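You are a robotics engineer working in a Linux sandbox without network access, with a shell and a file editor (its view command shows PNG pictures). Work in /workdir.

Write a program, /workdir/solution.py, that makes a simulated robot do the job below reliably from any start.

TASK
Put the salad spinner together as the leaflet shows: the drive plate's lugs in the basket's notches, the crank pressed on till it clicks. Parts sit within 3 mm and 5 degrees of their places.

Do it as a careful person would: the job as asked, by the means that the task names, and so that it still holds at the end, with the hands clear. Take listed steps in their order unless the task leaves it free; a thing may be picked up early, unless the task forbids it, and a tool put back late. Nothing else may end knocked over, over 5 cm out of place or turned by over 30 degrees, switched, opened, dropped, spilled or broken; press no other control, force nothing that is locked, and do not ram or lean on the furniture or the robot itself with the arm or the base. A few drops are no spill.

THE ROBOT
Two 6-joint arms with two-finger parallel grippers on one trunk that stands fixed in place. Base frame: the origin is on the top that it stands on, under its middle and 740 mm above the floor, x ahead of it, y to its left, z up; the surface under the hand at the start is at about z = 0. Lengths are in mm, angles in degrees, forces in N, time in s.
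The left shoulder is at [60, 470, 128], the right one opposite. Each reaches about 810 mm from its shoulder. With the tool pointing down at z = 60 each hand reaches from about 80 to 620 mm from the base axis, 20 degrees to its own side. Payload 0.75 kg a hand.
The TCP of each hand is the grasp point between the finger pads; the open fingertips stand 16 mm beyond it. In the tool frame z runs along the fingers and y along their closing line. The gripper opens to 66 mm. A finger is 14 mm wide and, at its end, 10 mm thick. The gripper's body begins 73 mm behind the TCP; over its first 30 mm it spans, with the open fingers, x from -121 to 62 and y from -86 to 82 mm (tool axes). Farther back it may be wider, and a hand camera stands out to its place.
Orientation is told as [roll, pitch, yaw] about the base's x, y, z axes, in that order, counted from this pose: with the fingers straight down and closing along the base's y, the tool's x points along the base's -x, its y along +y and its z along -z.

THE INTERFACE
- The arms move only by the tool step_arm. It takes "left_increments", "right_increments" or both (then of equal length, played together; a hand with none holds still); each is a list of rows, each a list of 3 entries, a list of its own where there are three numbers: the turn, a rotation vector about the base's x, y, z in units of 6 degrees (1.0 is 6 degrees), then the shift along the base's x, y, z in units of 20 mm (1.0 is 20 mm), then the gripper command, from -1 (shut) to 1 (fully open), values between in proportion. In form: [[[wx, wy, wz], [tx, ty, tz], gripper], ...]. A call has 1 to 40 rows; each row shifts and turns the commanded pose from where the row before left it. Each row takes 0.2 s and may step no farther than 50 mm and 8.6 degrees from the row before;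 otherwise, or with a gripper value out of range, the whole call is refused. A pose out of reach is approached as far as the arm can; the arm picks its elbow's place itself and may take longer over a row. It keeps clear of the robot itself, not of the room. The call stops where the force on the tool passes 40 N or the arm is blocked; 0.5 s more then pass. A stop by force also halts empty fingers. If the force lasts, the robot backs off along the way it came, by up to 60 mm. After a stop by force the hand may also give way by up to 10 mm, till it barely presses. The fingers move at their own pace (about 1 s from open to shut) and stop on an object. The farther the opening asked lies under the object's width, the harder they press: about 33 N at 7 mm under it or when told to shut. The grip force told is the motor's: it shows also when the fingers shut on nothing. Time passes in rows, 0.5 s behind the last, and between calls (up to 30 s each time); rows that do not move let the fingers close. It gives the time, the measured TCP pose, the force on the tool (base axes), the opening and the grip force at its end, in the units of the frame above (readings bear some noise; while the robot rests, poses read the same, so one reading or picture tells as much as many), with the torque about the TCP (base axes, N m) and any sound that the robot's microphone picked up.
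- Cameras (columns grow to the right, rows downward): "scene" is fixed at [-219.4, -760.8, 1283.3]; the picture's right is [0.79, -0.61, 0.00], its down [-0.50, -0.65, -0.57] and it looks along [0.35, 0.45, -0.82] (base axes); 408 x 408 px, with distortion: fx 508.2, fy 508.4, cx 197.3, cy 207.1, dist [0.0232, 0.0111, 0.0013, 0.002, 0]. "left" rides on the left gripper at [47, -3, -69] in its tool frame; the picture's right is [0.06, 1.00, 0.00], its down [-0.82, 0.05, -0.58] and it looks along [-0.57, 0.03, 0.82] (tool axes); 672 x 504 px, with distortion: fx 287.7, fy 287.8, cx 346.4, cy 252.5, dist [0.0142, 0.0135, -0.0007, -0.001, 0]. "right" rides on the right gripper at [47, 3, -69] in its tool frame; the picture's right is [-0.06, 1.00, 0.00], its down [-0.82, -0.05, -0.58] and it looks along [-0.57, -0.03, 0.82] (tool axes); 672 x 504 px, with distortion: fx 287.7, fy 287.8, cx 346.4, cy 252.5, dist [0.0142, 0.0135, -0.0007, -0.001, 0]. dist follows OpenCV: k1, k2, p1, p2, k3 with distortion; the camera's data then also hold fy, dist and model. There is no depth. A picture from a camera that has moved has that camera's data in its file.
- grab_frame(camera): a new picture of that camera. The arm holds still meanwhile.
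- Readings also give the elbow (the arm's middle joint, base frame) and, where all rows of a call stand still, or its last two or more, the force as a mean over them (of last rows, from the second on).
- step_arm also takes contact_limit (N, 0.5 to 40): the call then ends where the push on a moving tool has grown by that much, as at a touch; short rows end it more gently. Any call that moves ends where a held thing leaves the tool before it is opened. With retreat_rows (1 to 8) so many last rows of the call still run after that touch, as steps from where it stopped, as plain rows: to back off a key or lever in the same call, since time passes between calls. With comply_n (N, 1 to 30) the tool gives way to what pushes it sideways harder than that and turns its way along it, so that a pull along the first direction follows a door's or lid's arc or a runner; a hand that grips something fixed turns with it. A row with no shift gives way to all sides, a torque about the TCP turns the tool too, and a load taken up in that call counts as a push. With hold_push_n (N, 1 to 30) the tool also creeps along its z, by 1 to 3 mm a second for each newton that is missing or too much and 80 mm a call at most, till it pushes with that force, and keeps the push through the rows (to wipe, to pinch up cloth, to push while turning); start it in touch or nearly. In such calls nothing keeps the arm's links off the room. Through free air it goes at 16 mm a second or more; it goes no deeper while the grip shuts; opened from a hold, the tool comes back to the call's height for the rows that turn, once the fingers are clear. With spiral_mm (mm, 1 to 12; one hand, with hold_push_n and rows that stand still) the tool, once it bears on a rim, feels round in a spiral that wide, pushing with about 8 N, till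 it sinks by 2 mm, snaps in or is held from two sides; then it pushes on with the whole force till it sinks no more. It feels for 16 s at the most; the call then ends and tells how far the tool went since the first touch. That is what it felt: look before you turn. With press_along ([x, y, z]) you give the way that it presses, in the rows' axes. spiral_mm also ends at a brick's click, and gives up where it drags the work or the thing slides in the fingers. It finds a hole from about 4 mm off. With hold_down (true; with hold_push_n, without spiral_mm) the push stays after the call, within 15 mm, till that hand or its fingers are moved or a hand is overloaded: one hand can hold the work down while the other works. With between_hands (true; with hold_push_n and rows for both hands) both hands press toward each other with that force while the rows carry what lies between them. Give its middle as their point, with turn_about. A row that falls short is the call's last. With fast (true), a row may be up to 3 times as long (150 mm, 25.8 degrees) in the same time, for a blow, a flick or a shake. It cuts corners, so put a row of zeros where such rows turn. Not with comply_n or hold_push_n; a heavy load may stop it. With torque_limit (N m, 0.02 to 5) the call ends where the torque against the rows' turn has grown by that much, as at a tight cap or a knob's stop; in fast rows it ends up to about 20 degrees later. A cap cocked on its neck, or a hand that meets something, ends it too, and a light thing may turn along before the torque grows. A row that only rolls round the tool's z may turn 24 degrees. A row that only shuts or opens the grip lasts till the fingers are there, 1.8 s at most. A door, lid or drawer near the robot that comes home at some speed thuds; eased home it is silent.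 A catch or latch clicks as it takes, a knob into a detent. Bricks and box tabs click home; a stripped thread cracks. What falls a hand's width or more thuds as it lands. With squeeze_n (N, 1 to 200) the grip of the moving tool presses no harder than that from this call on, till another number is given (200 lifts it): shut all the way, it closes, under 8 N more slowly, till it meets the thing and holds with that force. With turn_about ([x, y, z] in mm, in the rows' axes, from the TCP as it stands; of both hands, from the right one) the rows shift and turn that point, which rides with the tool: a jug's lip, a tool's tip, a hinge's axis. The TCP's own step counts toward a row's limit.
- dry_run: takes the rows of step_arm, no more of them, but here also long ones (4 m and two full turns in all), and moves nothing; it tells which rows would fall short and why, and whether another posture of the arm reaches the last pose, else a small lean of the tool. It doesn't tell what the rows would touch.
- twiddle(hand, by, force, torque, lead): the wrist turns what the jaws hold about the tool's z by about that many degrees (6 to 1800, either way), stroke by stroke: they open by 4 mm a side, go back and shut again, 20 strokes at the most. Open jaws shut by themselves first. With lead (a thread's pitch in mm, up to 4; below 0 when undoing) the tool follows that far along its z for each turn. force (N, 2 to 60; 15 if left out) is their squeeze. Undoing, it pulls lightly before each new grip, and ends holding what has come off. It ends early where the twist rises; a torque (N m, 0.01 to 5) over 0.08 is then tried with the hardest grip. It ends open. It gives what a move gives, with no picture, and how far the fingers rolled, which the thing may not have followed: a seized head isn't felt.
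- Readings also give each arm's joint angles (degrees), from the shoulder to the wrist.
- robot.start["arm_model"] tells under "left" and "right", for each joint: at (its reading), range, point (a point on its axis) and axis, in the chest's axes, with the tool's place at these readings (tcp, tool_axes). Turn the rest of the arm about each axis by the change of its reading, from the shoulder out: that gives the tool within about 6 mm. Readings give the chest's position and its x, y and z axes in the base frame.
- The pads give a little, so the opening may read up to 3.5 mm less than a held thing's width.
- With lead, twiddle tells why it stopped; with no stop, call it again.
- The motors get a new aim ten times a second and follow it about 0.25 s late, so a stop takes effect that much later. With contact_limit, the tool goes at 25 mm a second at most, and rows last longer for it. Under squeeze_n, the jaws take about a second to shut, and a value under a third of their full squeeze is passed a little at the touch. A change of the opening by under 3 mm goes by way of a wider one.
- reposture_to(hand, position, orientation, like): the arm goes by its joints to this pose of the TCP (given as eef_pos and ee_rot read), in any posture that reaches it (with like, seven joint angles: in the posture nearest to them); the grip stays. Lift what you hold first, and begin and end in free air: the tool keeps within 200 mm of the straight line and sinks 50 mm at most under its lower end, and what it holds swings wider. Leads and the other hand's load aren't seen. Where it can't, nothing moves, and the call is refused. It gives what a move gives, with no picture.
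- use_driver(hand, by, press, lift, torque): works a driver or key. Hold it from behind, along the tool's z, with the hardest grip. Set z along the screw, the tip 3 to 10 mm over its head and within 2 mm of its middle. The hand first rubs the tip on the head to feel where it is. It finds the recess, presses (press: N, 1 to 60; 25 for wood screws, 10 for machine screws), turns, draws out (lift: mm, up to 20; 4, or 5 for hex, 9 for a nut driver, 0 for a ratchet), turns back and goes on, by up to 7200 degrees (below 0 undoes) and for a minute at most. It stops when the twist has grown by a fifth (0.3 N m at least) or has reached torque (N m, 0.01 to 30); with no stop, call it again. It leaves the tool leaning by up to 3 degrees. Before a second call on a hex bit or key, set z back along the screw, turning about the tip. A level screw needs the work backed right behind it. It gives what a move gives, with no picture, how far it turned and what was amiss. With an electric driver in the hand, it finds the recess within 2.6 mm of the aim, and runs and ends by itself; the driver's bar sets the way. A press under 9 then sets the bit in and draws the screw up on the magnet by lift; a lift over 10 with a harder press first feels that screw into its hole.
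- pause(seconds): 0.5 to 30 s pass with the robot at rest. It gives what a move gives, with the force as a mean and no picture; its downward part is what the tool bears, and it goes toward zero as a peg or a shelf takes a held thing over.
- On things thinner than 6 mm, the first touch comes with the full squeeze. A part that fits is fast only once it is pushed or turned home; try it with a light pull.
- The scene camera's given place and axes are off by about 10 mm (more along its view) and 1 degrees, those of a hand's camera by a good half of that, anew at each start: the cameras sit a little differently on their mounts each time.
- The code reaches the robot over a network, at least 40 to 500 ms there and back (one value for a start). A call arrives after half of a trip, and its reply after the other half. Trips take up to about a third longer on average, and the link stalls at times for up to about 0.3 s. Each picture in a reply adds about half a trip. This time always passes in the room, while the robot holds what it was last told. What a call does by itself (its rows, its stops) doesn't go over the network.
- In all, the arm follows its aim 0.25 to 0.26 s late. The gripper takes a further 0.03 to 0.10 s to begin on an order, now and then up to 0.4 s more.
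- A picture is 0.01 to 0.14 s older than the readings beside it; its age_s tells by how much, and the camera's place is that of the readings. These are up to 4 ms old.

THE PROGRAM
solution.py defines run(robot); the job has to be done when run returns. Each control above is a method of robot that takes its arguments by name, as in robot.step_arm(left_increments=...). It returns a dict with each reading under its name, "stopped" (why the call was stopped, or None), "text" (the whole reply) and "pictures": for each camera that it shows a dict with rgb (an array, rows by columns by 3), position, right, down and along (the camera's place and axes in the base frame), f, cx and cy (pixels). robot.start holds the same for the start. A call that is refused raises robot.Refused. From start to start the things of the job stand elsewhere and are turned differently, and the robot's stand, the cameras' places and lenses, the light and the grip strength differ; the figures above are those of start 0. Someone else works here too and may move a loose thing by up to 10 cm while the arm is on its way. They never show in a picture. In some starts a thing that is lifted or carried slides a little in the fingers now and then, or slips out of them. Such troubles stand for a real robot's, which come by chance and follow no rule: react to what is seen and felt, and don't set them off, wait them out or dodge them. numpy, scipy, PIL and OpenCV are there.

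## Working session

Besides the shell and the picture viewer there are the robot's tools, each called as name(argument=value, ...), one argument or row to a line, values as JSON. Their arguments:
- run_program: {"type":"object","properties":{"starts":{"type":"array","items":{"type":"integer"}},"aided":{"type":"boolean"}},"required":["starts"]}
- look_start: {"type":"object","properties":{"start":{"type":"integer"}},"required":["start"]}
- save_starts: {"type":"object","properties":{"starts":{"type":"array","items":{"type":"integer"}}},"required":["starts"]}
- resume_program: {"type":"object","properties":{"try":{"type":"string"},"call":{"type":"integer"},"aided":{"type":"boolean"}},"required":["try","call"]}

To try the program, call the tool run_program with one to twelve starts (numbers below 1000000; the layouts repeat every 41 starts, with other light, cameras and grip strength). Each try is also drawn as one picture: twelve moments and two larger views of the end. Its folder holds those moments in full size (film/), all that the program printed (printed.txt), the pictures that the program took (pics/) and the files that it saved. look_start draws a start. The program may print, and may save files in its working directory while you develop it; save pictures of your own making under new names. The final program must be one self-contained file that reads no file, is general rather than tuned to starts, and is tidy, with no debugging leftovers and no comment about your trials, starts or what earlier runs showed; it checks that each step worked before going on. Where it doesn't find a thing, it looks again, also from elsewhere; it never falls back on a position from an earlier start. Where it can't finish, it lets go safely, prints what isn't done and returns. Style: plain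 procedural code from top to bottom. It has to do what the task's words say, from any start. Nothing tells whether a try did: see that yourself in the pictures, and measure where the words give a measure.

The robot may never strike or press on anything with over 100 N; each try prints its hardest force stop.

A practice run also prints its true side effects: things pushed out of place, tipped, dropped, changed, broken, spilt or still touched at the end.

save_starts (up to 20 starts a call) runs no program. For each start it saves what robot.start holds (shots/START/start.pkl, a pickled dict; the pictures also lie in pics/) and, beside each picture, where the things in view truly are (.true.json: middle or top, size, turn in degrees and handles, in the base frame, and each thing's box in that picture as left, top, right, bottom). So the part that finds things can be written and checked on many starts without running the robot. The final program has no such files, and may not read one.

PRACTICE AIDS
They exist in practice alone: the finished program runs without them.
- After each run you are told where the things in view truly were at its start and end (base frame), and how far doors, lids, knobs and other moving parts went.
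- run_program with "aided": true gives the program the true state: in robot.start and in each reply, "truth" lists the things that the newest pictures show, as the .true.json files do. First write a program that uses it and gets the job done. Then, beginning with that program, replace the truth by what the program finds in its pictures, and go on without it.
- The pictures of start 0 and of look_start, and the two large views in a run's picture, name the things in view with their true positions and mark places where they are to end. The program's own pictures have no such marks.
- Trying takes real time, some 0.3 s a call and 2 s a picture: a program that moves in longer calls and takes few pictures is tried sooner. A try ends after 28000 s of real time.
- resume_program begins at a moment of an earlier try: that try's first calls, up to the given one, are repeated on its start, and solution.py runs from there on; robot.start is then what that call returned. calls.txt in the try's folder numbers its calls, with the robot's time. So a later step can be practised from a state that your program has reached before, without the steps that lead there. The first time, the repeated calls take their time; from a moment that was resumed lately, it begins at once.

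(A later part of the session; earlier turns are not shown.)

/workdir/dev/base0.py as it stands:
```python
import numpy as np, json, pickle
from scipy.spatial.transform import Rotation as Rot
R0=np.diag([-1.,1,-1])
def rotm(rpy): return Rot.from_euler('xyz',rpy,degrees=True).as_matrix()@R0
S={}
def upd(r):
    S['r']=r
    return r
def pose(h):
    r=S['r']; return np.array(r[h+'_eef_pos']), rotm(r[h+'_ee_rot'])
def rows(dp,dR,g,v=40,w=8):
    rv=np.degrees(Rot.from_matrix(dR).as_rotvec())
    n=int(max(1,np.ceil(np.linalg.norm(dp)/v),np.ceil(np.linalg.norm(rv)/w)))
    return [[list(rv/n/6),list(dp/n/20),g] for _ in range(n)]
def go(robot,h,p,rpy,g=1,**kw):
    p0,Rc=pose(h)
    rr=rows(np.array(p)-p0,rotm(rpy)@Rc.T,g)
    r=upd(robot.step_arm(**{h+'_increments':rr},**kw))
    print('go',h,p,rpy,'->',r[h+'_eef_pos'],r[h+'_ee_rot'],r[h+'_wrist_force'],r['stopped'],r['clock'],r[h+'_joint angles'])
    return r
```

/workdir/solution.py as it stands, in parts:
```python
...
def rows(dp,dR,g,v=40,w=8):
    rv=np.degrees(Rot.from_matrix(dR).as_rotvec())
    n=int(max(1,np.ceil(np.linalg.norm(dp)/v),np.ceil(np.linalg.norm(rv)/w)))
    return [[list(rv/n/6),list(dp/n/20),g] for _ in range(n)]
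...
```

```bash
cd /workdir; python3 - <<'EOF'
from PIL import Image
fs=['runs/005_start0/film/05_76s.png']+[f'shots/{s}/pics/000_scene.png' for s in (41,82,123,164,205,246,54,95,63,104,22)]
im=Image.new('RGB',(408*4,408*3))
for i,f in enumerate(fs):
    a=Image.open(f); print(a.size); im.paste(a.resize((408,408)),(408*(i%4),408*(i//4)))
im.save('pics/a.png')
import json,pickle
for s in (0,41,82,123,164):
    T={}
    for c in ['scene','left','right']:
        for t in json.load(open(f'shots/{s}/pics/000_{c}.true.json'))['things']: T[t['name']]=t
    print(s,{n:(t['centre'],t['yaw']) for n,t in T.items() if 'spinner' in n or 'drive' in n})
import numpy as np,sys
sys.path.insert(0,'dev')
from base0 import *
for s in (0,1,2,41,21):
    d=pickle.load(open(f'shots/{s}/start.pkl','rb'))
    for h in ('left','right'):
        c=d['pictures'][h]; R=rotm(d[h+'_ee_rot'])
        print(s,h,np.round(R.T@(c['position']-d[h+'_eef_pos']),1),np.round(R.T@c['right'],3),np.round(R.T@c['along'],3),c['f'],c['fy'],c['cx'],c['cy'],c['dist'],c['rgb'].shape)
EOF
```

```text
(640, 400)
(408, 408)
(408, 408)
(408, 408)
(408, 408)
(408, 408)
(408, 408)
(408, 408)
(408, 408)
(408, 408)
(408, 408)
(408, 408)
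0 {'spinner bowl': ([288.0, -39.0, 43.0], -89.0), 'spinner basket': ([252.0, 243.0, 52.0], -60.0), 'drive plate': ([282.0, -231.0, 31.0], -99.0), 'spinner lid': ([319.0, -464.0, 29.0], -46.0), 'spinner crank': ([268.0, 441.0, 19.0], -118.0), 'salad spinner leaflet': ([597.0, -97.0, 133.0], -90.0)}
41 {'spinner bowl': ([288.0, -39.0, 43.0], -89.0), 'spinner basket': ([252.0, 243.0, 52.0], -60.0), 'drive plate': ([282.0, -231.0, 31.0], -99.0), 'spinner lid': ([319.0, -464.0, 29.0], -46.0), 'spinner crank': ([268.0, 441.0, 19.0], -118.0), 'salad spinner leaflet': ([597.0, -97.0, 133.0], -90.0)}
82 {'spinner bowl': ([288.0, -39.0, 43.0], -89.0), 'spinner basket': ([252.0, 243.0, 52.0], -60.0), 'drive plate': ([282.0, -231.0, 31.0], -99.0), 'spinner lid': ([319.0, -464.0, 29.0], -46.0), 'spinner crank': ([268.0, 441.0, 19.0], -118.0), 'salad spinner leaflet': ([597.0, -97.0, 133.0], -90.0)}
123 {'spinner bowl': ([288.0, -39.0, 43.0], -89.0), 'spinner basket': ([252.0, 243.0, 52.0], -60.0), 'drive plate': ([282.0, -231.0, 31.0], -99.0), 'spinner lid': ([319.0, -464.0, 29.0], -46.0), 'spinner crank': ([268.0, 441.0, 19.0], -118.0), 'salad spinner leaflet': ([597.0, -97.0, 133.0], -90.0)}
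164 {'spinner bowl': ([288.0, -39.0, 43.0], -89.0), 'spinner basket': ([252.0, 243.0, 52.0], -60.0), 'drive plate': ([282.0, -231.0, 31.0], -99.0), 'spinner lid': ([319.0, -464.0, 29.0], -46.0), 'spinner crank': ([268.0, 441.0, 19.0], -118.0), 'salad spinner leaflet': ([597.0, -97.0, 133.0], -90.0)}
0 left [ 45.7  -2.7 -68.5] [ 0.059  0.998 -0.002] [-0.574  0.035  0.818] 287.7 287.8 346.4 252.5 [ 0.0142  0.0135 -0.0007 -0.001   0.    ] (504, 672, 3)
0 right [ 47.1   3.7 -67.7] [-0.062  0.998 -0.002] [-0.574 -0.034  0.818] 287.7 287.8 346.4 252.5 [ 0.0142  0.0135 -0.0007 -0.001   0.    ] (504, 672, 3)
1 left [ 47.   -3.7 -68.6] [ 0.06   0.998 -0.001] [-0.574  0.035  0.818] 287.7 287.8 346.4 252.5 [ 0.0142  0.0135 -0.0007 -0.001   0.    ] (504, 672, 3)
1 right [ 46.4   2.9 -67.9] [-0.059  0.998 -0.002] [-0.574 -0.033  0.818] 287.7 287.8 346.4 252.5 [ 0.0142  0.0135 -0.0007 -0.001   0.    ] (504, 672, 3)
2 left [ 46.4  -2.3 -68.5] [0.061 0.998 0.002] [-0.573  0.034  0.819] 287.7 287.8 346.4 252.5 [ 0.0142  0.0135 -0.0007 -0.001   0.    ] (504, 672, 3)
2 right [ 47.5   2.4 -67.9] [-0.058  0.998  0.001] [-0.573 -0.034  0.819] 287.7 287.8 346.4 252.5 [ 0.0142  0.0135 -0.0007 -0.001   0.    ] (504, 672, 3)
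41 left [ 47.5  -3.7 -68.6] [ 0.062  0.998 -0.   ] [-0.573  0.036  0.819] 287.7 287.8 346.4 252.5 [ 0.0142  0.0135 -0.0007 -0.001   0.    ] (504, 672, 3)
41 right [ 46.7   2.9 -68.1] [-0.059  0.998  0.   ] [-0.574 -0.034  0.818] 287.7 287.8 346.4 252.5 [ 0.0142  0.0135 -0.0007 -0.001   0.    ] (504, 672, 3)
21 left [ 47.8  -3.2 -68.6] [ 0.059  0.998 -0.   ] [-0.573  0.034  0.819] 287.7 287.8 346.4 252.5 [ 0.0142  0.0135 -0.0007 -0.001   0.    ] (504, 672, 3)
21 right [ 46.1   2.5 -67.1] [-0.061  0.998  0.001] [-0.572 -0.036  0.819] 287.7 287.8 346.4 252.5 [ 0.0142  0.0135 -0.0007 -0.001   0.    ] (504, 672, 3)
```

View /workdir/pics/a.png

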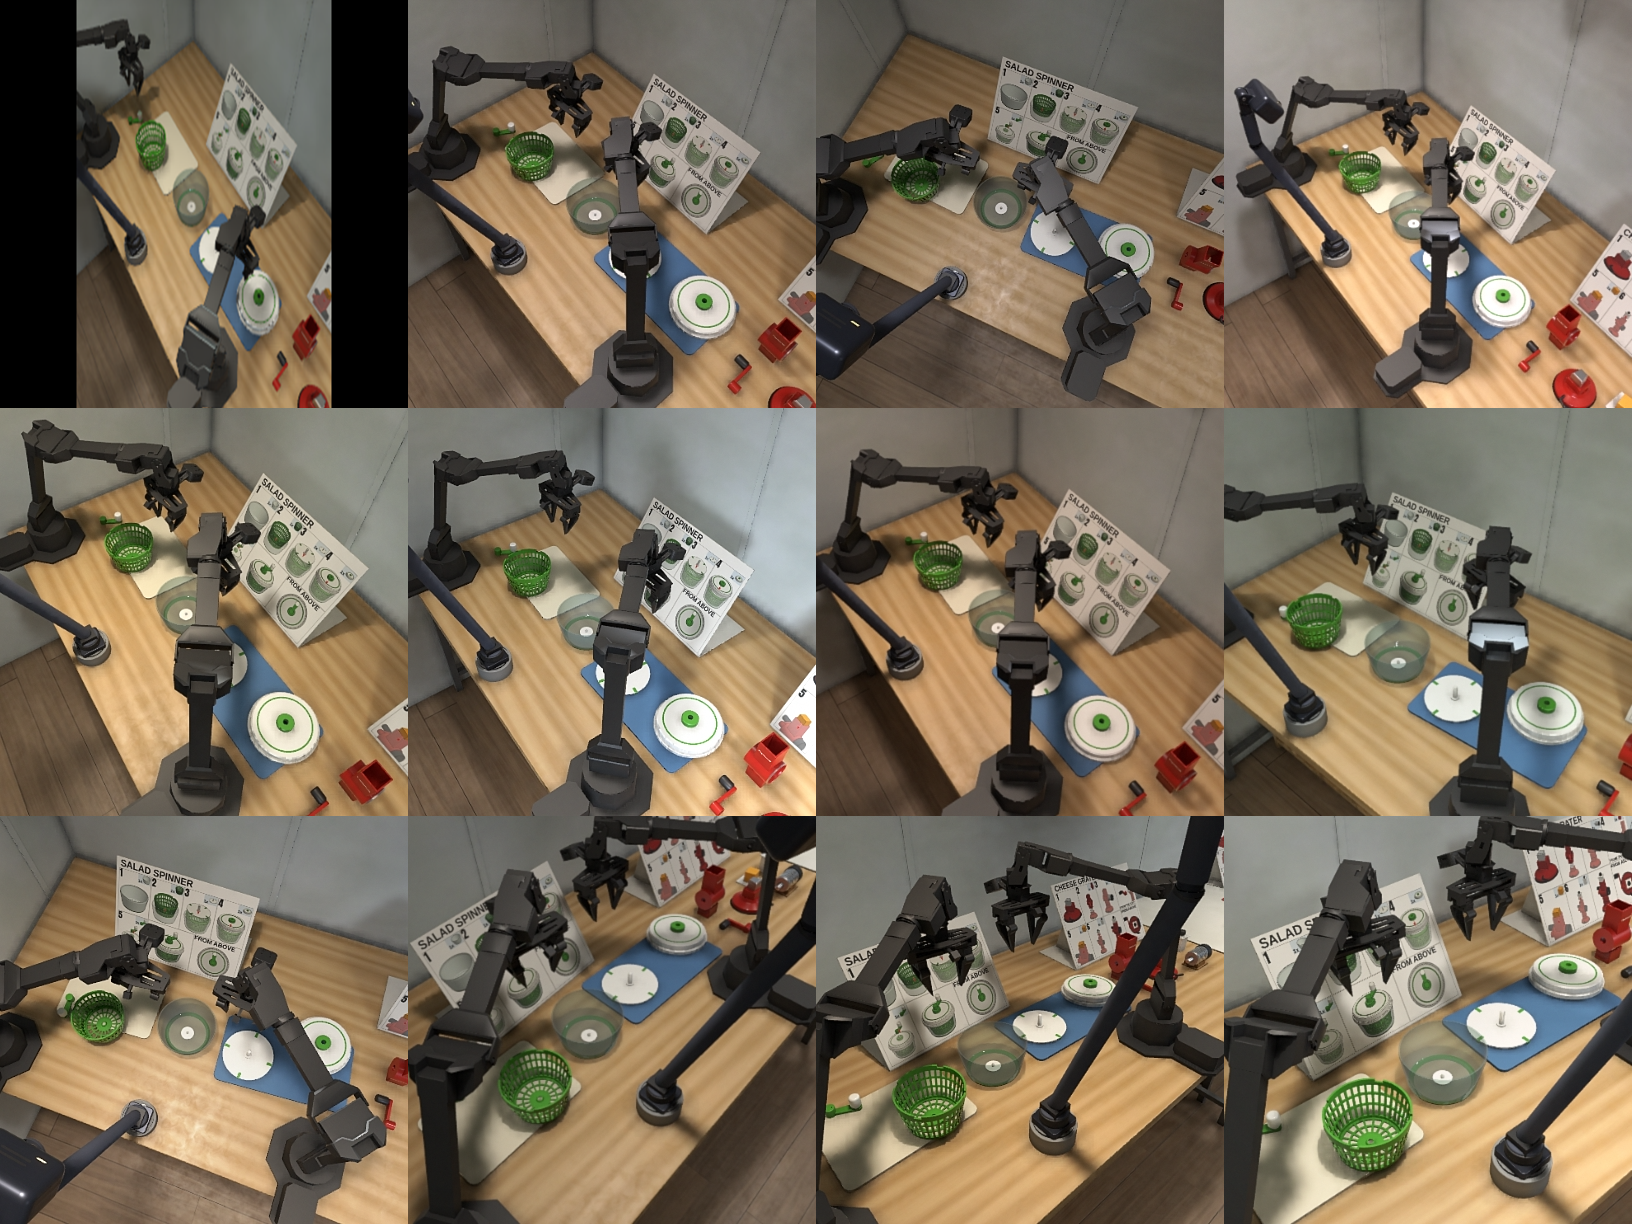

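```bash
cd /workdir; cat > dev/kin.py <<'EOF'
import numpy as np, pickle
from scipy.spatial.transform import Rotation as Rot
from base0 import rotm
IDX=[0,1,3,4,5,6]
def arm(start,h):
    m=start['arm_model'][h]; ch=np.array(start['chest position'])
    return dict(at=np.array(m['at'])[IDX],pt=np.array(m['point'])[IDX]+ch,ax=np.array(m['axis'])[IDX]/np.linalg.norm(np.array(m['axis'])[IDX],axis=1)[:,None],
      tcp=np.array(m['tcp'])+ch,R=Rot.from_matrix(np.array(m['tool_axes']).T).as_matrix())
def fk(A,q):
    R=np.eye(3); t=np.zeros(3); ax=[];pt=[]
    for i in range(6):
        ax.append(R@A['ax'][i]); pt.append(R@A['pt'][i]+t)
        Ri=Rot.from_rotvec(A['ax'][i]*np.radians(q[i]-A['at'][i])).as_matrix()
        t=t+R@(A['pt'][i]-Ri@A['pt'][i]); R=R@Ri
    p=R@A['tcp']+t
    J=np.array([np.r_[np.cross(a,p-o),a] for a,o in zip(ax,pt)]).T
    return p,R@A['R'],J
def ik(A,p,R,q):
    q=np.array(q,float)
    for i in range(30):
        pp,RR,J=fk(A,q)
        e=np.r_[p-pp,Rot.from_matrix(R@RR.T).as_rotvec()]
        dq=np.degrees(np.linalg.solve(J,e)); q+=np.clip(dq,-10,10)
        if np.abs(dq).max()<1e-4: break
    return q
EOF
cat > dev/fr1.py <<'EOF'
import sys; sys.path.insert(0,'dev')
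from kin import *
np.set_printoptions(precision=2,suppress=True,linewidth=160)
D=pickle.load(open('runs/005_start3/fric.pkl','rb'))
for h in ('left','right'):
    A=arm(D['start'],h)
    print(h,'zero pose',fk(A,np.zeros(6))[:2])
    qp=None; E=[]
    for k,l in enumerate(D['log']):
        r=l['r']; q=np.array(r[h+'_joint angles'])[IDX]
        p,R,J=fk(A,q)
        pm=np.array(r[h+'_eef_pos']);Rm=rotm(r[h+'_ee_rot'])
        E.append(np.r_[p-pm,np.degrees(Rot.from_matrix(R@Rm.T).as_rotvec())])
        qm=ik(A,pm,Rm,q); qc=ik(A,*l['C'][h],q)
        tau=J.T@np.r_[r[h+'_wrist_force'],np.array(r[h+'_torque'])*1000]/1000
        if h=='left' and qp is not None and (k<14 or 20<k<44): print(k,l['extra'],'dq',qm-qp,'lag',qc-qm,'tau',tau)
        qp=qm
    E=np.array(E); print(E.mean(0),E.std(0))
EOF
python3 dev/fr1.py
```

```text
left zero pose (array([119.52, 469.83, 927.66]), array([[ 1.,  0., -0.],
       [-0.,  1., -0.],
       [ 0.,  0.,  1.]]))
1 0 dq [ 0.38 -0.68  3.36 -3.99 -0.45 -0.83] lag [ 0.62 -1.43  1.15 -0.75 -0.99  0.71] tau [-0.03  0.21 -3.58 -0.1  -2.43 -0.  ]
2 2 dq [ 0.68 -3.38  2.74  1.47 -4.18  0.53] lag [ 0.59 -1.26  0.71 -0.52 -0.85  0.63] tau [ 0.08 -0.39 -3.68 -0.15 -1.96 -0.05]
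3 0 dq [-3.35  0.71 -3.81  1.52  0.37  1.61] lag [ 0.19  0.69 -0.23 -0.66 -0.36  0.82] tau [ 0.73  1.02  3.9   0.35  1.82 -0.08]
4 2 dq [ 2.4  -0.72  2.52  4.51  0.26  1.7 ] lag [ 0.41 -1.11  0.7  -0.17 -0.3   0.39] tau [-0.24  0.17 -3.47 -0.06 -2.55 -0.03]
5 0 dq [ 2.74 -0.01 -2.01 -7.16  4.74  2.09] lag [ 0.62 -0.23  0.02 -0.97  0.    0.82] tau [-0.43  1.08  2.57 -0.14  0.76 -0.03]
6 2 dq [-0.35  6.98 -8.54  5.07  4.16 -5.03] lag [ 0.35  0.48 -0.17 -0.57  0.08  0.18] tau [0.52 0.74 3.68 0.15 1.83 0.01]
7 0 dq [-6.28 -1.92  4.09  2.88 -6.77 -0.31] lag [ 0.15 -1.38  0.79 -0.32 -0.64  0.26] tau [ 0.16 -0.46 -3.98  0.22 -2.31  0.01]
8 2 dq [ 3.15 -0.01 -2.57 -2.74  0.88 -2.7 ] lag [ 0.54 -0.06 -0.06 -0.78 -0.33  0.55] tau [-0.35  0.95  2.82 -0.21  1.33 -0.03]
9 0 dq [ 2.02 -1.71  5.92 -1.36  2.04  3.23] lag [ 0.69 -1.19  0.72 -0.83 -0.14  0.6 ] tau [-0.32 -0.27 -3.94 -0.13 -2.84 -0.03]
10 2 dq [-2.92 -0.01 -0.    0.81 -7.79 -0.11] lag [ 0.15  0.41 -0.08 -0.6  -0.69  0.5 ] tau [0.24 0.53 3.07 0.05 2.16 0.03]
11 0 dq [-0.58 -1.78 -0.1  -0.11  5.97 -4.  ] lag [ 0.38 -0.98 -0.07 -0.84  0.07  0.26] tau [ 0.42  1.33 -0.47  0.31 -1.44 -0.01]
12 2 dq [-0.71  3.4  -6.36 -1.55  5.41  4.36] lag [ 0.31  0.59  0.04 -0.74 -0.11  0.55] tau [ 0.27  1.1   3.95  0.22  1.81 -0.01]
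13 0 dq [ 2.17 -0.65  6.08 -0.5  -3.91 -4.74] lag [ 0.81 -1.48  0.97 -0.89 -0.91  0.34] tau [-0.11 -0.06 -3.61 -0.   -2.14  0.02]
21 0 dq [-0.12  0.    0.47 -0.27 -0.31 -2.62] lag [ 0.31 -0.43  1.26 -0.92 -1.23  0.29] tau [-0.06 -0.74 -2.4   0.08 -0.88  0.04]
22 2 dq [-1.06 -0.19  1.33 -0.28 -1.6  -2.05] lag [ 0.29 -1.27  0.94 -0.83 -0.9   0.55] tau [ 0.43 -0.   -3.52  0.34 -2.16  0.05]
23 0 dq [-0.24  2.69 -4.27  0.43  3.53  0.54] lag [ 0.29  0.68 -0.04 -0.46 -0.17  0.74] tau [ 0.03  1.23  3.97 -0.05  1.77 -0.02]
24 2 dq [-1.72 -1.28  2.94  1.35 -3.15 -2.26] lag [ 0.14 -1.36  0.87 -0.5  -0.87  0.12] tau [ 0.17 -0.12 -3.95  0.11 -2.35  0.01]
25 0 dq [ 0.41 -1.66  1.73 -0.47 -1.59  3.49] lag [ 0.75 -1.23  0.77 -1.11 -0.71  1.17] tau [-0.05 -0.03 -3.71  0.08 -2.3  -0.06]
26 2 dq [ 1.   -0.15 -1.41 -0.34  2.95  0.16] lag [ 0.83  0.05 -0.35 -0.84  0.13  0.54] tau [ 0.08  1.52  2.76  0.03  0.68 -0.  ]
27 0 dq [ 0.16  1.86 -2.52 -0.28  1.84 -0.13] lag [ 0.69  0.86 -0.45 -0.97  0.2   0.72] tau [0.16 0.42 3.74 0.18 2.03 0.04]
28 2 dq [ 0.65 -0.64  1.3  -0.01 -2.89 -1.07] lag [ 0.63 -1.35  0.86 -0.52 -0.93  0.36] tau [-0.22 -0.16 -3.67 -0.15 -2.18  0.02]
29 0 dq [ 0.08  0.51 -2.41 -1.24  2.97  1.96] lag [ 0.58  0.52 -0.03 -0.91 -0.22  0.58] tau [-0.04  0.68  3.53  0.08  1.79 -0.03]
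30 2 dq [-0.18 -0.1   3.    0.45 -0.46 -1.47] lag [ 0.32 -1.23  0.76 -0.52 -0.63  0.35] tau [ 0.21 -0.11 -3.88  0.05 -2.38  0.02]
31 0 dq [-0.96 -0.02 -1.83  1.43  0.27 -0.22] lag [ 0.49  0.27 -0.2  -0.77 -0.15  0.82] tau [-0.06  0.71  3.15 -0.09  1.47  0.04]
32 2 dq [ 0.42  0.05  1.03 -0.53 -1.29  0.99] lag [ 0.7  -1.3   0.87 -0.81 -0.64  0.9 ] tau [-0.39 -0.35 -3.82 -0.16 -2.16 -0.04]
33 0 dq [ 0.01 -0.02  0.03 -0.01  0.   -0.99] lag [ 0.63 -1.17  0.9  -0.82 -0.47  0.53] tau [-0.04  0.32 -2.43  0.   -2.19 -0.  ]
34 2 dq [-0.77 -0.11  0.12  1.02  0.01 -0.06] lag [ 0.29 -0.42  0.17 -0.72 -0.23  0.78] tau [ 0.3   0.92  0.74  0.13 -0.31  0.01]
35 0 dq [ 0.05  0.03 -0.08 -0.09  0.17 -0.54] lag [ 0.78 -0.95  0.01 -0.9  -0.13  0.48] tau [-0.04  1.   -0.92  0.01 -1.27 -0.  ]
36 2 dq [ 0.33 -0.03  0.05 -1.01 -0.05  0.63] lag [ 0.67 -0.57  0.21 -0.76 -0.33  0.79] tau [-0.27  0.68 -0.11 -0.14 -0.59 -0.01]
37 0 dq [-0.19  0.02 -0.01  0.55  0.31 -0.69] lag [ 0.35 -0.82  0.23 -0.52 -0.05  0.49] tau [ 0.29  0.99 -0.53  0.1  -1.27 -0.  ]
38 2 dq [-0.03 -0.05 -0.36  0.11  0.49 -0.02] lag [ 0.56 -0.11  0.08 -0.99 -0.29  0.72] tau [ 0.45  0.98  2.9   0.17  1.1  -0.01]
39 0 dq [-0.09 -0.03  0.81  0.17 -1.02  0.09] lag [ 0.21 -1.19  1.02 -0.59 -0.93  0.45] tau [ 0.19 -0.05 -3.45  0.09 -2.07  0.02]
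40 2 dq [-0.08  0.02 -0.37  0.02  0.44  0.43] lag [ 0.43 -0.9   0.11 -0.83 -0.37  0.77] tau [-0.01  2.14  2.23  0.   -0.05 -0.02]
41 0 dq [-0.01 -0.06  0.01 -0.12 -0.64 -0.02] lag [ 0.57 -0.84  0.73 -0.86 -0.97  0.89] tau [-0.06  0.34 -1.19  0.06 -0.72  0.02]
42 2 dq [ 0.34 -0.05 -0.49 -0.21  1.69 -0.13] lag [ 0.77 -0.35  0.12 -0.84 -0.39  0.6 ] tau [-0.21  1.81  2.72 -0.17  0.5   0.02]
43 0 dq [ 0.5  -0.01  0.28 -0.49 -0.8   0.09] lag [ 0.76 -0.67  0.81 -0.76 -0.93  0.94] tau [-0.18 -0.2  -3.02 -0.07 -1.69 -0.01]
[ 0.04 -0.1   0.06 -0.01 -0.    0.01] [0.19 0.19 0.23 0.05 0.05 0.05]
right zero pose (array([ 119.61, -470.09,  927.73]), array([[ 1., -0., -0.],
       [ 0.,  1., -0.],
       [ 0.,  0.,  1.]]))
[ 0.01 -0.17  0.08 -0.    0.   -0.  ] [0.22 0.21 0.26 0.05 0.05 0.05]
```

```bash
cd /workdir; cat > dev/fr2.py <<'EOF'
import sys; sys.path.insert(0,'dev')
from kin import *
from base0 import R0
np.set_printoptions(precision=2,suppress=True,linewidth=160)
import cv2
img=np.full((900,1500,3),255,np.uint8)
for row,(run,h) in enumerate((('3','left'),('3','right'),('0','right'))):
    D=pickle.load(open(f'runs/005_start{run}/fric.pkl','rb'))
    A=arm(D['start'],h); Rs=rotm(D['start'][h+'_ee_rot'])
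    log=D['log'][:52] if run=='0' else D['log']
    QM=[];QC=[]
    for k,l in enumerate(log):
        r=l['r']; q=np.array(r[h+'_joint angles'])[IDX]
        pm=np.array(r[h+'_eef_pos']);Rm=rotm(r[h+'_ee_rot'])
        QM.append((ik(A,pm,Rm,q)+q)/2); QC.append(ik(A,l['C'][h][0],l['C'][h][1]@Rs.T@R0,q))
    QM=np.array(QM);QC=np.array(QC); dq=np.diff(QM,axis=0); lag=(QC-QM)[1:]
    for seg in range(3 if run!='0' else 1):
        s=slice(seg*46,seg*46+45)
        up=np.array([np.median(lag[s][dq[s,j]>0.3,j]) for j in range(6)]); dn=np.array([np.median(lag[s][dq[s,j]<-0.3,j]) for j in range(6)])
        print(run,h,seg,'half',(up-dn)/2,'mid',(up+dn)/2)
    for j in range(6):
        x0=j*250+125;y0=row*300+150
        cv2.line(img,(x0-120,y0),(x0+120,y0),(0,0,0)); cv2.line(img,(x0,y0-140),(x0,y0+140),(0,0,0))
        for k in range(len(dq)):
            cv2.circle(img,(int(x0+np.clip(dq[k,j]*30,-120,120)),int(y0-np.clip(lag[k,j]*90,-145,145))),2,[(255,0,0),(0,160,0),(0,0,255)][min(k//46,2)],-1 if log[k+1]['extra'] else 1)
cv2.imwrite('pics/a.png',img)
EOF
python3 dev/fr2.py
```

```text
3 left 0 half [0.21 0.98 0.46 0.18 0.32 0.2 ] mid [ 0.31 -0.54  0.69 -0.34 -0.94  0.37]
3 left 1 half [0.22 0.61 0.41 0.15 0.29 0.25] mid [ 0.5  -0.03  0.83 -0.28 -1.05  0.56]
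3 left 2 half [0.21 0.93 0.39 0.26 0.29 0.17] mid [ 0.39 -0.49  0.55 -0.77 -0.88  0.84]
3 right 0 half [0.22 0.93 0.53 0.14 0.25 0.22] mid [ 0.29 -0.59  0.84 -0.42 -1.24  0.31]
3 right 1 half [0.19 0.73 0.48 0.14 0.24 0.16] mid [ 0.51  0.07  0.99 -0.38 -1.42  0.69]
3 right 2 half [0.21 0.93 0.45 0.24 0.32 0.3 ] mid [ 0.22 -0.43  0.66 -0.66 -1.39  0.6 ]
0 right 0 half [0.14 1.01 0.54 0.16 0.31 0.16] mid [ 0.35 -0.48  0.74 -0.46 -1.3   0.36]
```

View /workdir/pics/a.png

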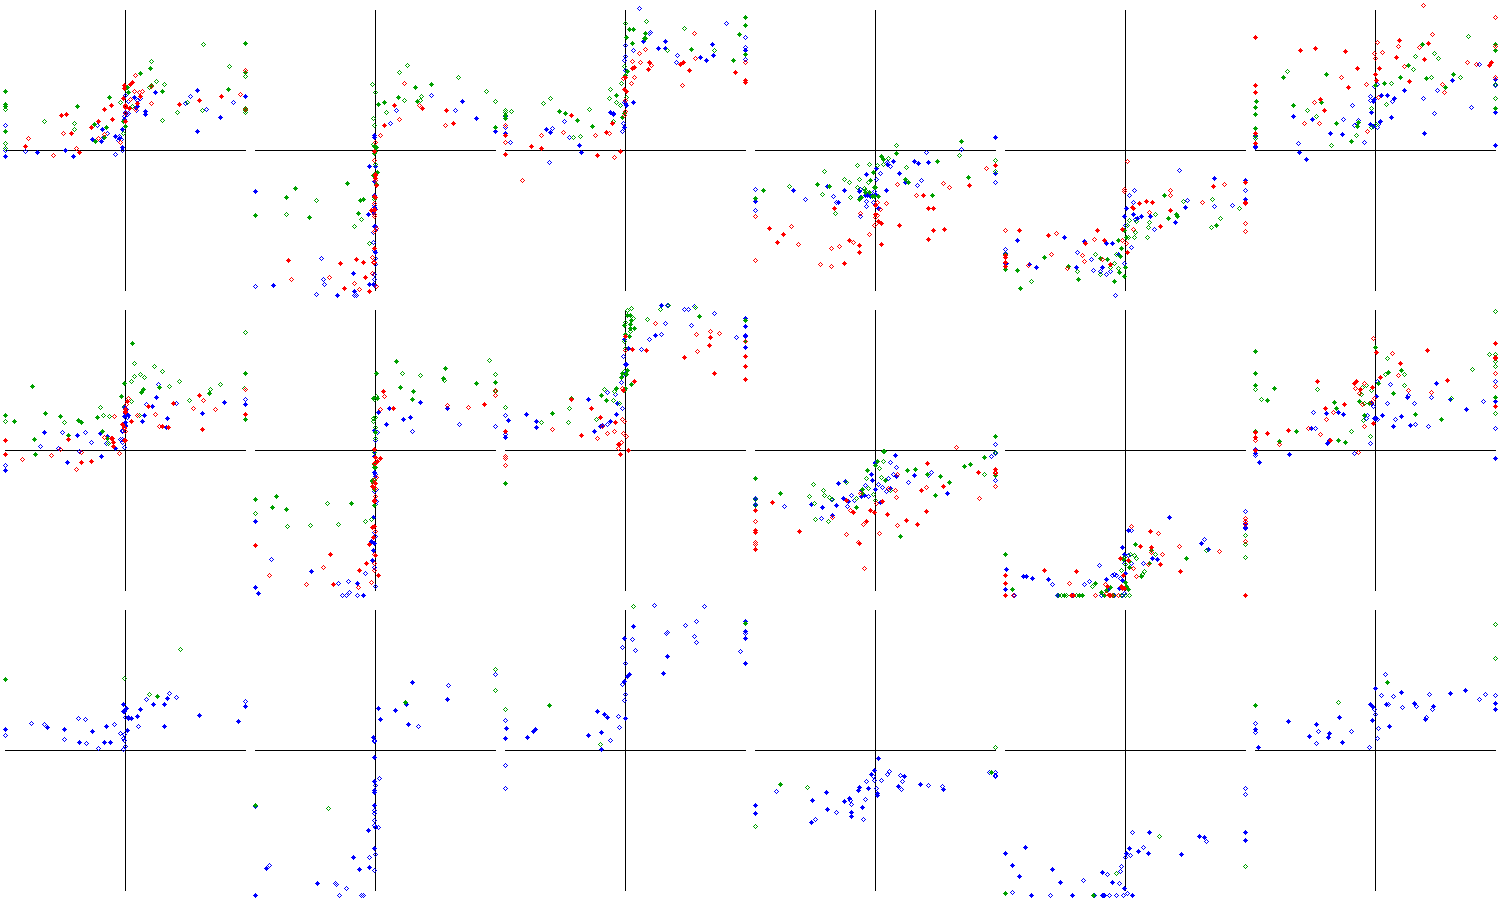

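```bash
cd /workdir; cat > dev/m1.py <<'EOF'
import numpy as np, pickle, cv2
from scipy.spatial.transform import Rotation as Rot
DOWN=np.diag([-1.,1,-1])
SHOULDER={'left':np.array([60.,470,128]),'right':np.array([60.,-470,128])}
UPPER,BEND,FORE,HAND=np.hypot(300,59.5),np.arctan2(59.5,300),300.,199.7
PLAY=np.radians([0.17,0.75,0.4,0.13,0.25,0.15])
st={'lag':{h:np.zeros(6) for h in SHOULDER},'grip':{h:1. for h in SHOULDER},'log':[]}
def rz(a): c,s=np.cos(a),np.sin(a); return np.array([[c,-s,0],[s,c,0],[0,0,1]])
def ry(a): c,s=np.cos(a),np.sin(a); return np.array([[c,0,s],[0,1,0],[-s,0,c]])
def rvec(R): return Rot.from_matrix(R).as_rotvec()
def rmat(v): return Rot.from_rotvec(v).as_matrix()
def aim(head,tilt): return rz(np.radians(head))@ry(-np.radians(tilt))@DOWN
def fk(h,q):
    A=rz(q[0]); F=A@ry(q[1]+q[2]); R=F@rz(q[3])@ry(q[4])@rz(q[5])
    return SHOULDER[h]+UPPER*(A@ry(q[1]+BEND))[:,2]+FORE*F[:,2]+HAND*R[:,2],R
def ik(h,p,R):
    w=p-HAND*R[:,2]-SHOULDER[h]
    e=np.arccos(np.clip((w@w-UPPER**2-FORE**2)/(2*UPPER*FORE),-1,1))
    a=np.arctan2(w[1],w[0]); b=np.arctan2(np.hypot(w[0],w[1]),w[2])-np.arctan2(FORE*np.sin(e),UPPER+FORE*np.cos(e))-BEND
    M=(rz(a)@ry(b+e+BEND)).T@R
    return np.array([a,b,e+BEND,np.arctan2(M[1,2],M[0,2]),np.arccos(np.clip(M[2,2],-1,1)),np.arctan2(M[2,1],-M[2,0])])
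def pose(h):
    r=st['r']; return np.array(r[h+'_eef_pos']),Rot.from_euler('xyz',r[h+'_ee_rot'],degrees=True).as_matrix()@DOWN
def move(robot,h,p,R,speed=30,contact=False,**kw):
    p0,R0=pose(h); q0=ik(h,p0,R0); p=np.array(p,float); w=rvec(R@R0.T)
    n=int(max(1,np.ceil(np.linalg.norm(p-p0)/speed),np.ceil(np.degrees(np.linalg.norm(w))/6.5)))
    lag=st['lag'][h].copy(); c=fk(h,q0+lag); rows=[]; q=q0; way=np.zeros(6)
    for k in range(1,n+1):
        qk=ik(h,p0+(p-p0)*k/n,rmat(w*k/n)@R0)
        moving=np.abs(qk-q)>np.radians(0.06)
        way=np.where(moving,np.sign(qk-q),way); q=np.where(moving,qk,q)
        lag=np.where(moving,way*PLAY,lag)
        ck=fk(h,q+lag)
        rows.append([list(np.degrees(rvec(ck[1]@c[1].T))/6),list((ck[0]-c[0])/20),st['grip'][h]]); c=ck
    r=st['r']=robot.step_arm(**{h+'_increments':rows},**kw)
    q1=ik(h,*pose(h)); 
    st['log'].append(dict(h=h,q0=q0,lag0=st['lag'][h],qt=ik(h,p,R),qc=q+lag,q1=q1,n=n,way=way,err=pose(h)[0]-p))
    l=q+lag-q1
    if r['stopped']: print('STOP',r['stopped']); l=np.zeros(6)
    elif not contact: l=np.where((way*(q1-q0)>np.radians(0.15)),way*PLAY,np.clip(l,-PLAY,PLAY))
    st['lag'][h]=l
    return r
def settle(robot,h,p,R,tol=0.7,speed=30,tries=5):
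    es=[]
    for i in range(tries):
        move(robot,h,p,R,speed)
        p1,R1=pose(h); e=np.linalg.norm(p1-p); es.append(round(e,1))
        if e<tol and np.degrees(np.linalg.norm(rvec(R@R1.T)))<0.5: break
    return es
def grip(robot,h,gap,**kw):
    st['grip'][h]=float(np.clip(gap/33-1,-1,1))
    r=st['r']=robot.step_arm(**{h+'_increments':[[[0,0,0],[0,0,0],st['grip'][h]]]},**kw)
    return r
def strip(r): return {k:v for k,v in r.items() if k not in('pictures','text')}
shots=[]
def snap(robot,h,tag):
    r=robot.grab_frame(camera=h); pic=r['pictures'][h]
    shots.append(dict(h=h,tag=tag,pic=pic,r=strip(st['r']),truth=r.get('truth')))
    return pic
def azim(h,p): d=p-SHOULDER[h]; return np.degrees(np.arctan2(d[1],d[0]))
def ok(h,p,R):
    q=np.degrees(ik(h,p,R))
    return 35<q[2]<150 and q[1]>(-14 if h=='left' else -30) and abs(q[3])<80 and 20<q[4]<120 and abs(q[5])<160
EOF
cat dev/m1.py > solution.py; cat >> solution.py <<'EOF'
def run(robot):
    st['r']=robot.start
    rng=np.random.default_rng(2)
    T={t['name'].split()[-1]:t for t in robot.start['truth'] if t['name'].startswith(('spinner','drive'))}
    for h,names in (('right',['plate','lid','bowl']),('left',['basket','crank','bowl'])):
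        for nm in names:
            c=np.array(T[nm]['centre']); c[2]=T[nm]['foot_top_z'][1]-15
            az=azim(h,c)
            k=0
            for i in range(3000):
                R=aim(az+rng.uniform(-70,70),rng.uniform(-25,35))
                d=rng.uniform(40,200)
                p=c-R@np.array([-0.3*d+rng.uniform(-20,20),rng.uniform(-20,20),d])
                cam=p+R@[47,0,-69]; nose=p+R@[-121,0,-73]
                if p[2]<(150 if h=='left' or nm=='bowl' else 125) or not ok(h,p,R) or cam[2]<150 or max(p[0],nose[0])>450 or p[1]>480 or nose[1]>520 or p[1]<-480: continue
                if k==0: move(robot,h,pose(h)[0]*[1,1,0]+[0,0,220],pose(h)[1])
                es=settle(robot,h,p,R)
                print(h,nm,np.round(p),es)
                snap(robot,h,nm); k+=1
                if k>=8: break
        move(robot,h,np.array([300,300*(1 if h=='left' else -1),230]),aim(0,0))
    pickle.dump(dict(start=strip(robot.start),log=st['log'],shots=shots),open('views.pkl','wb'))
EOF
```

```text
(no output)
```

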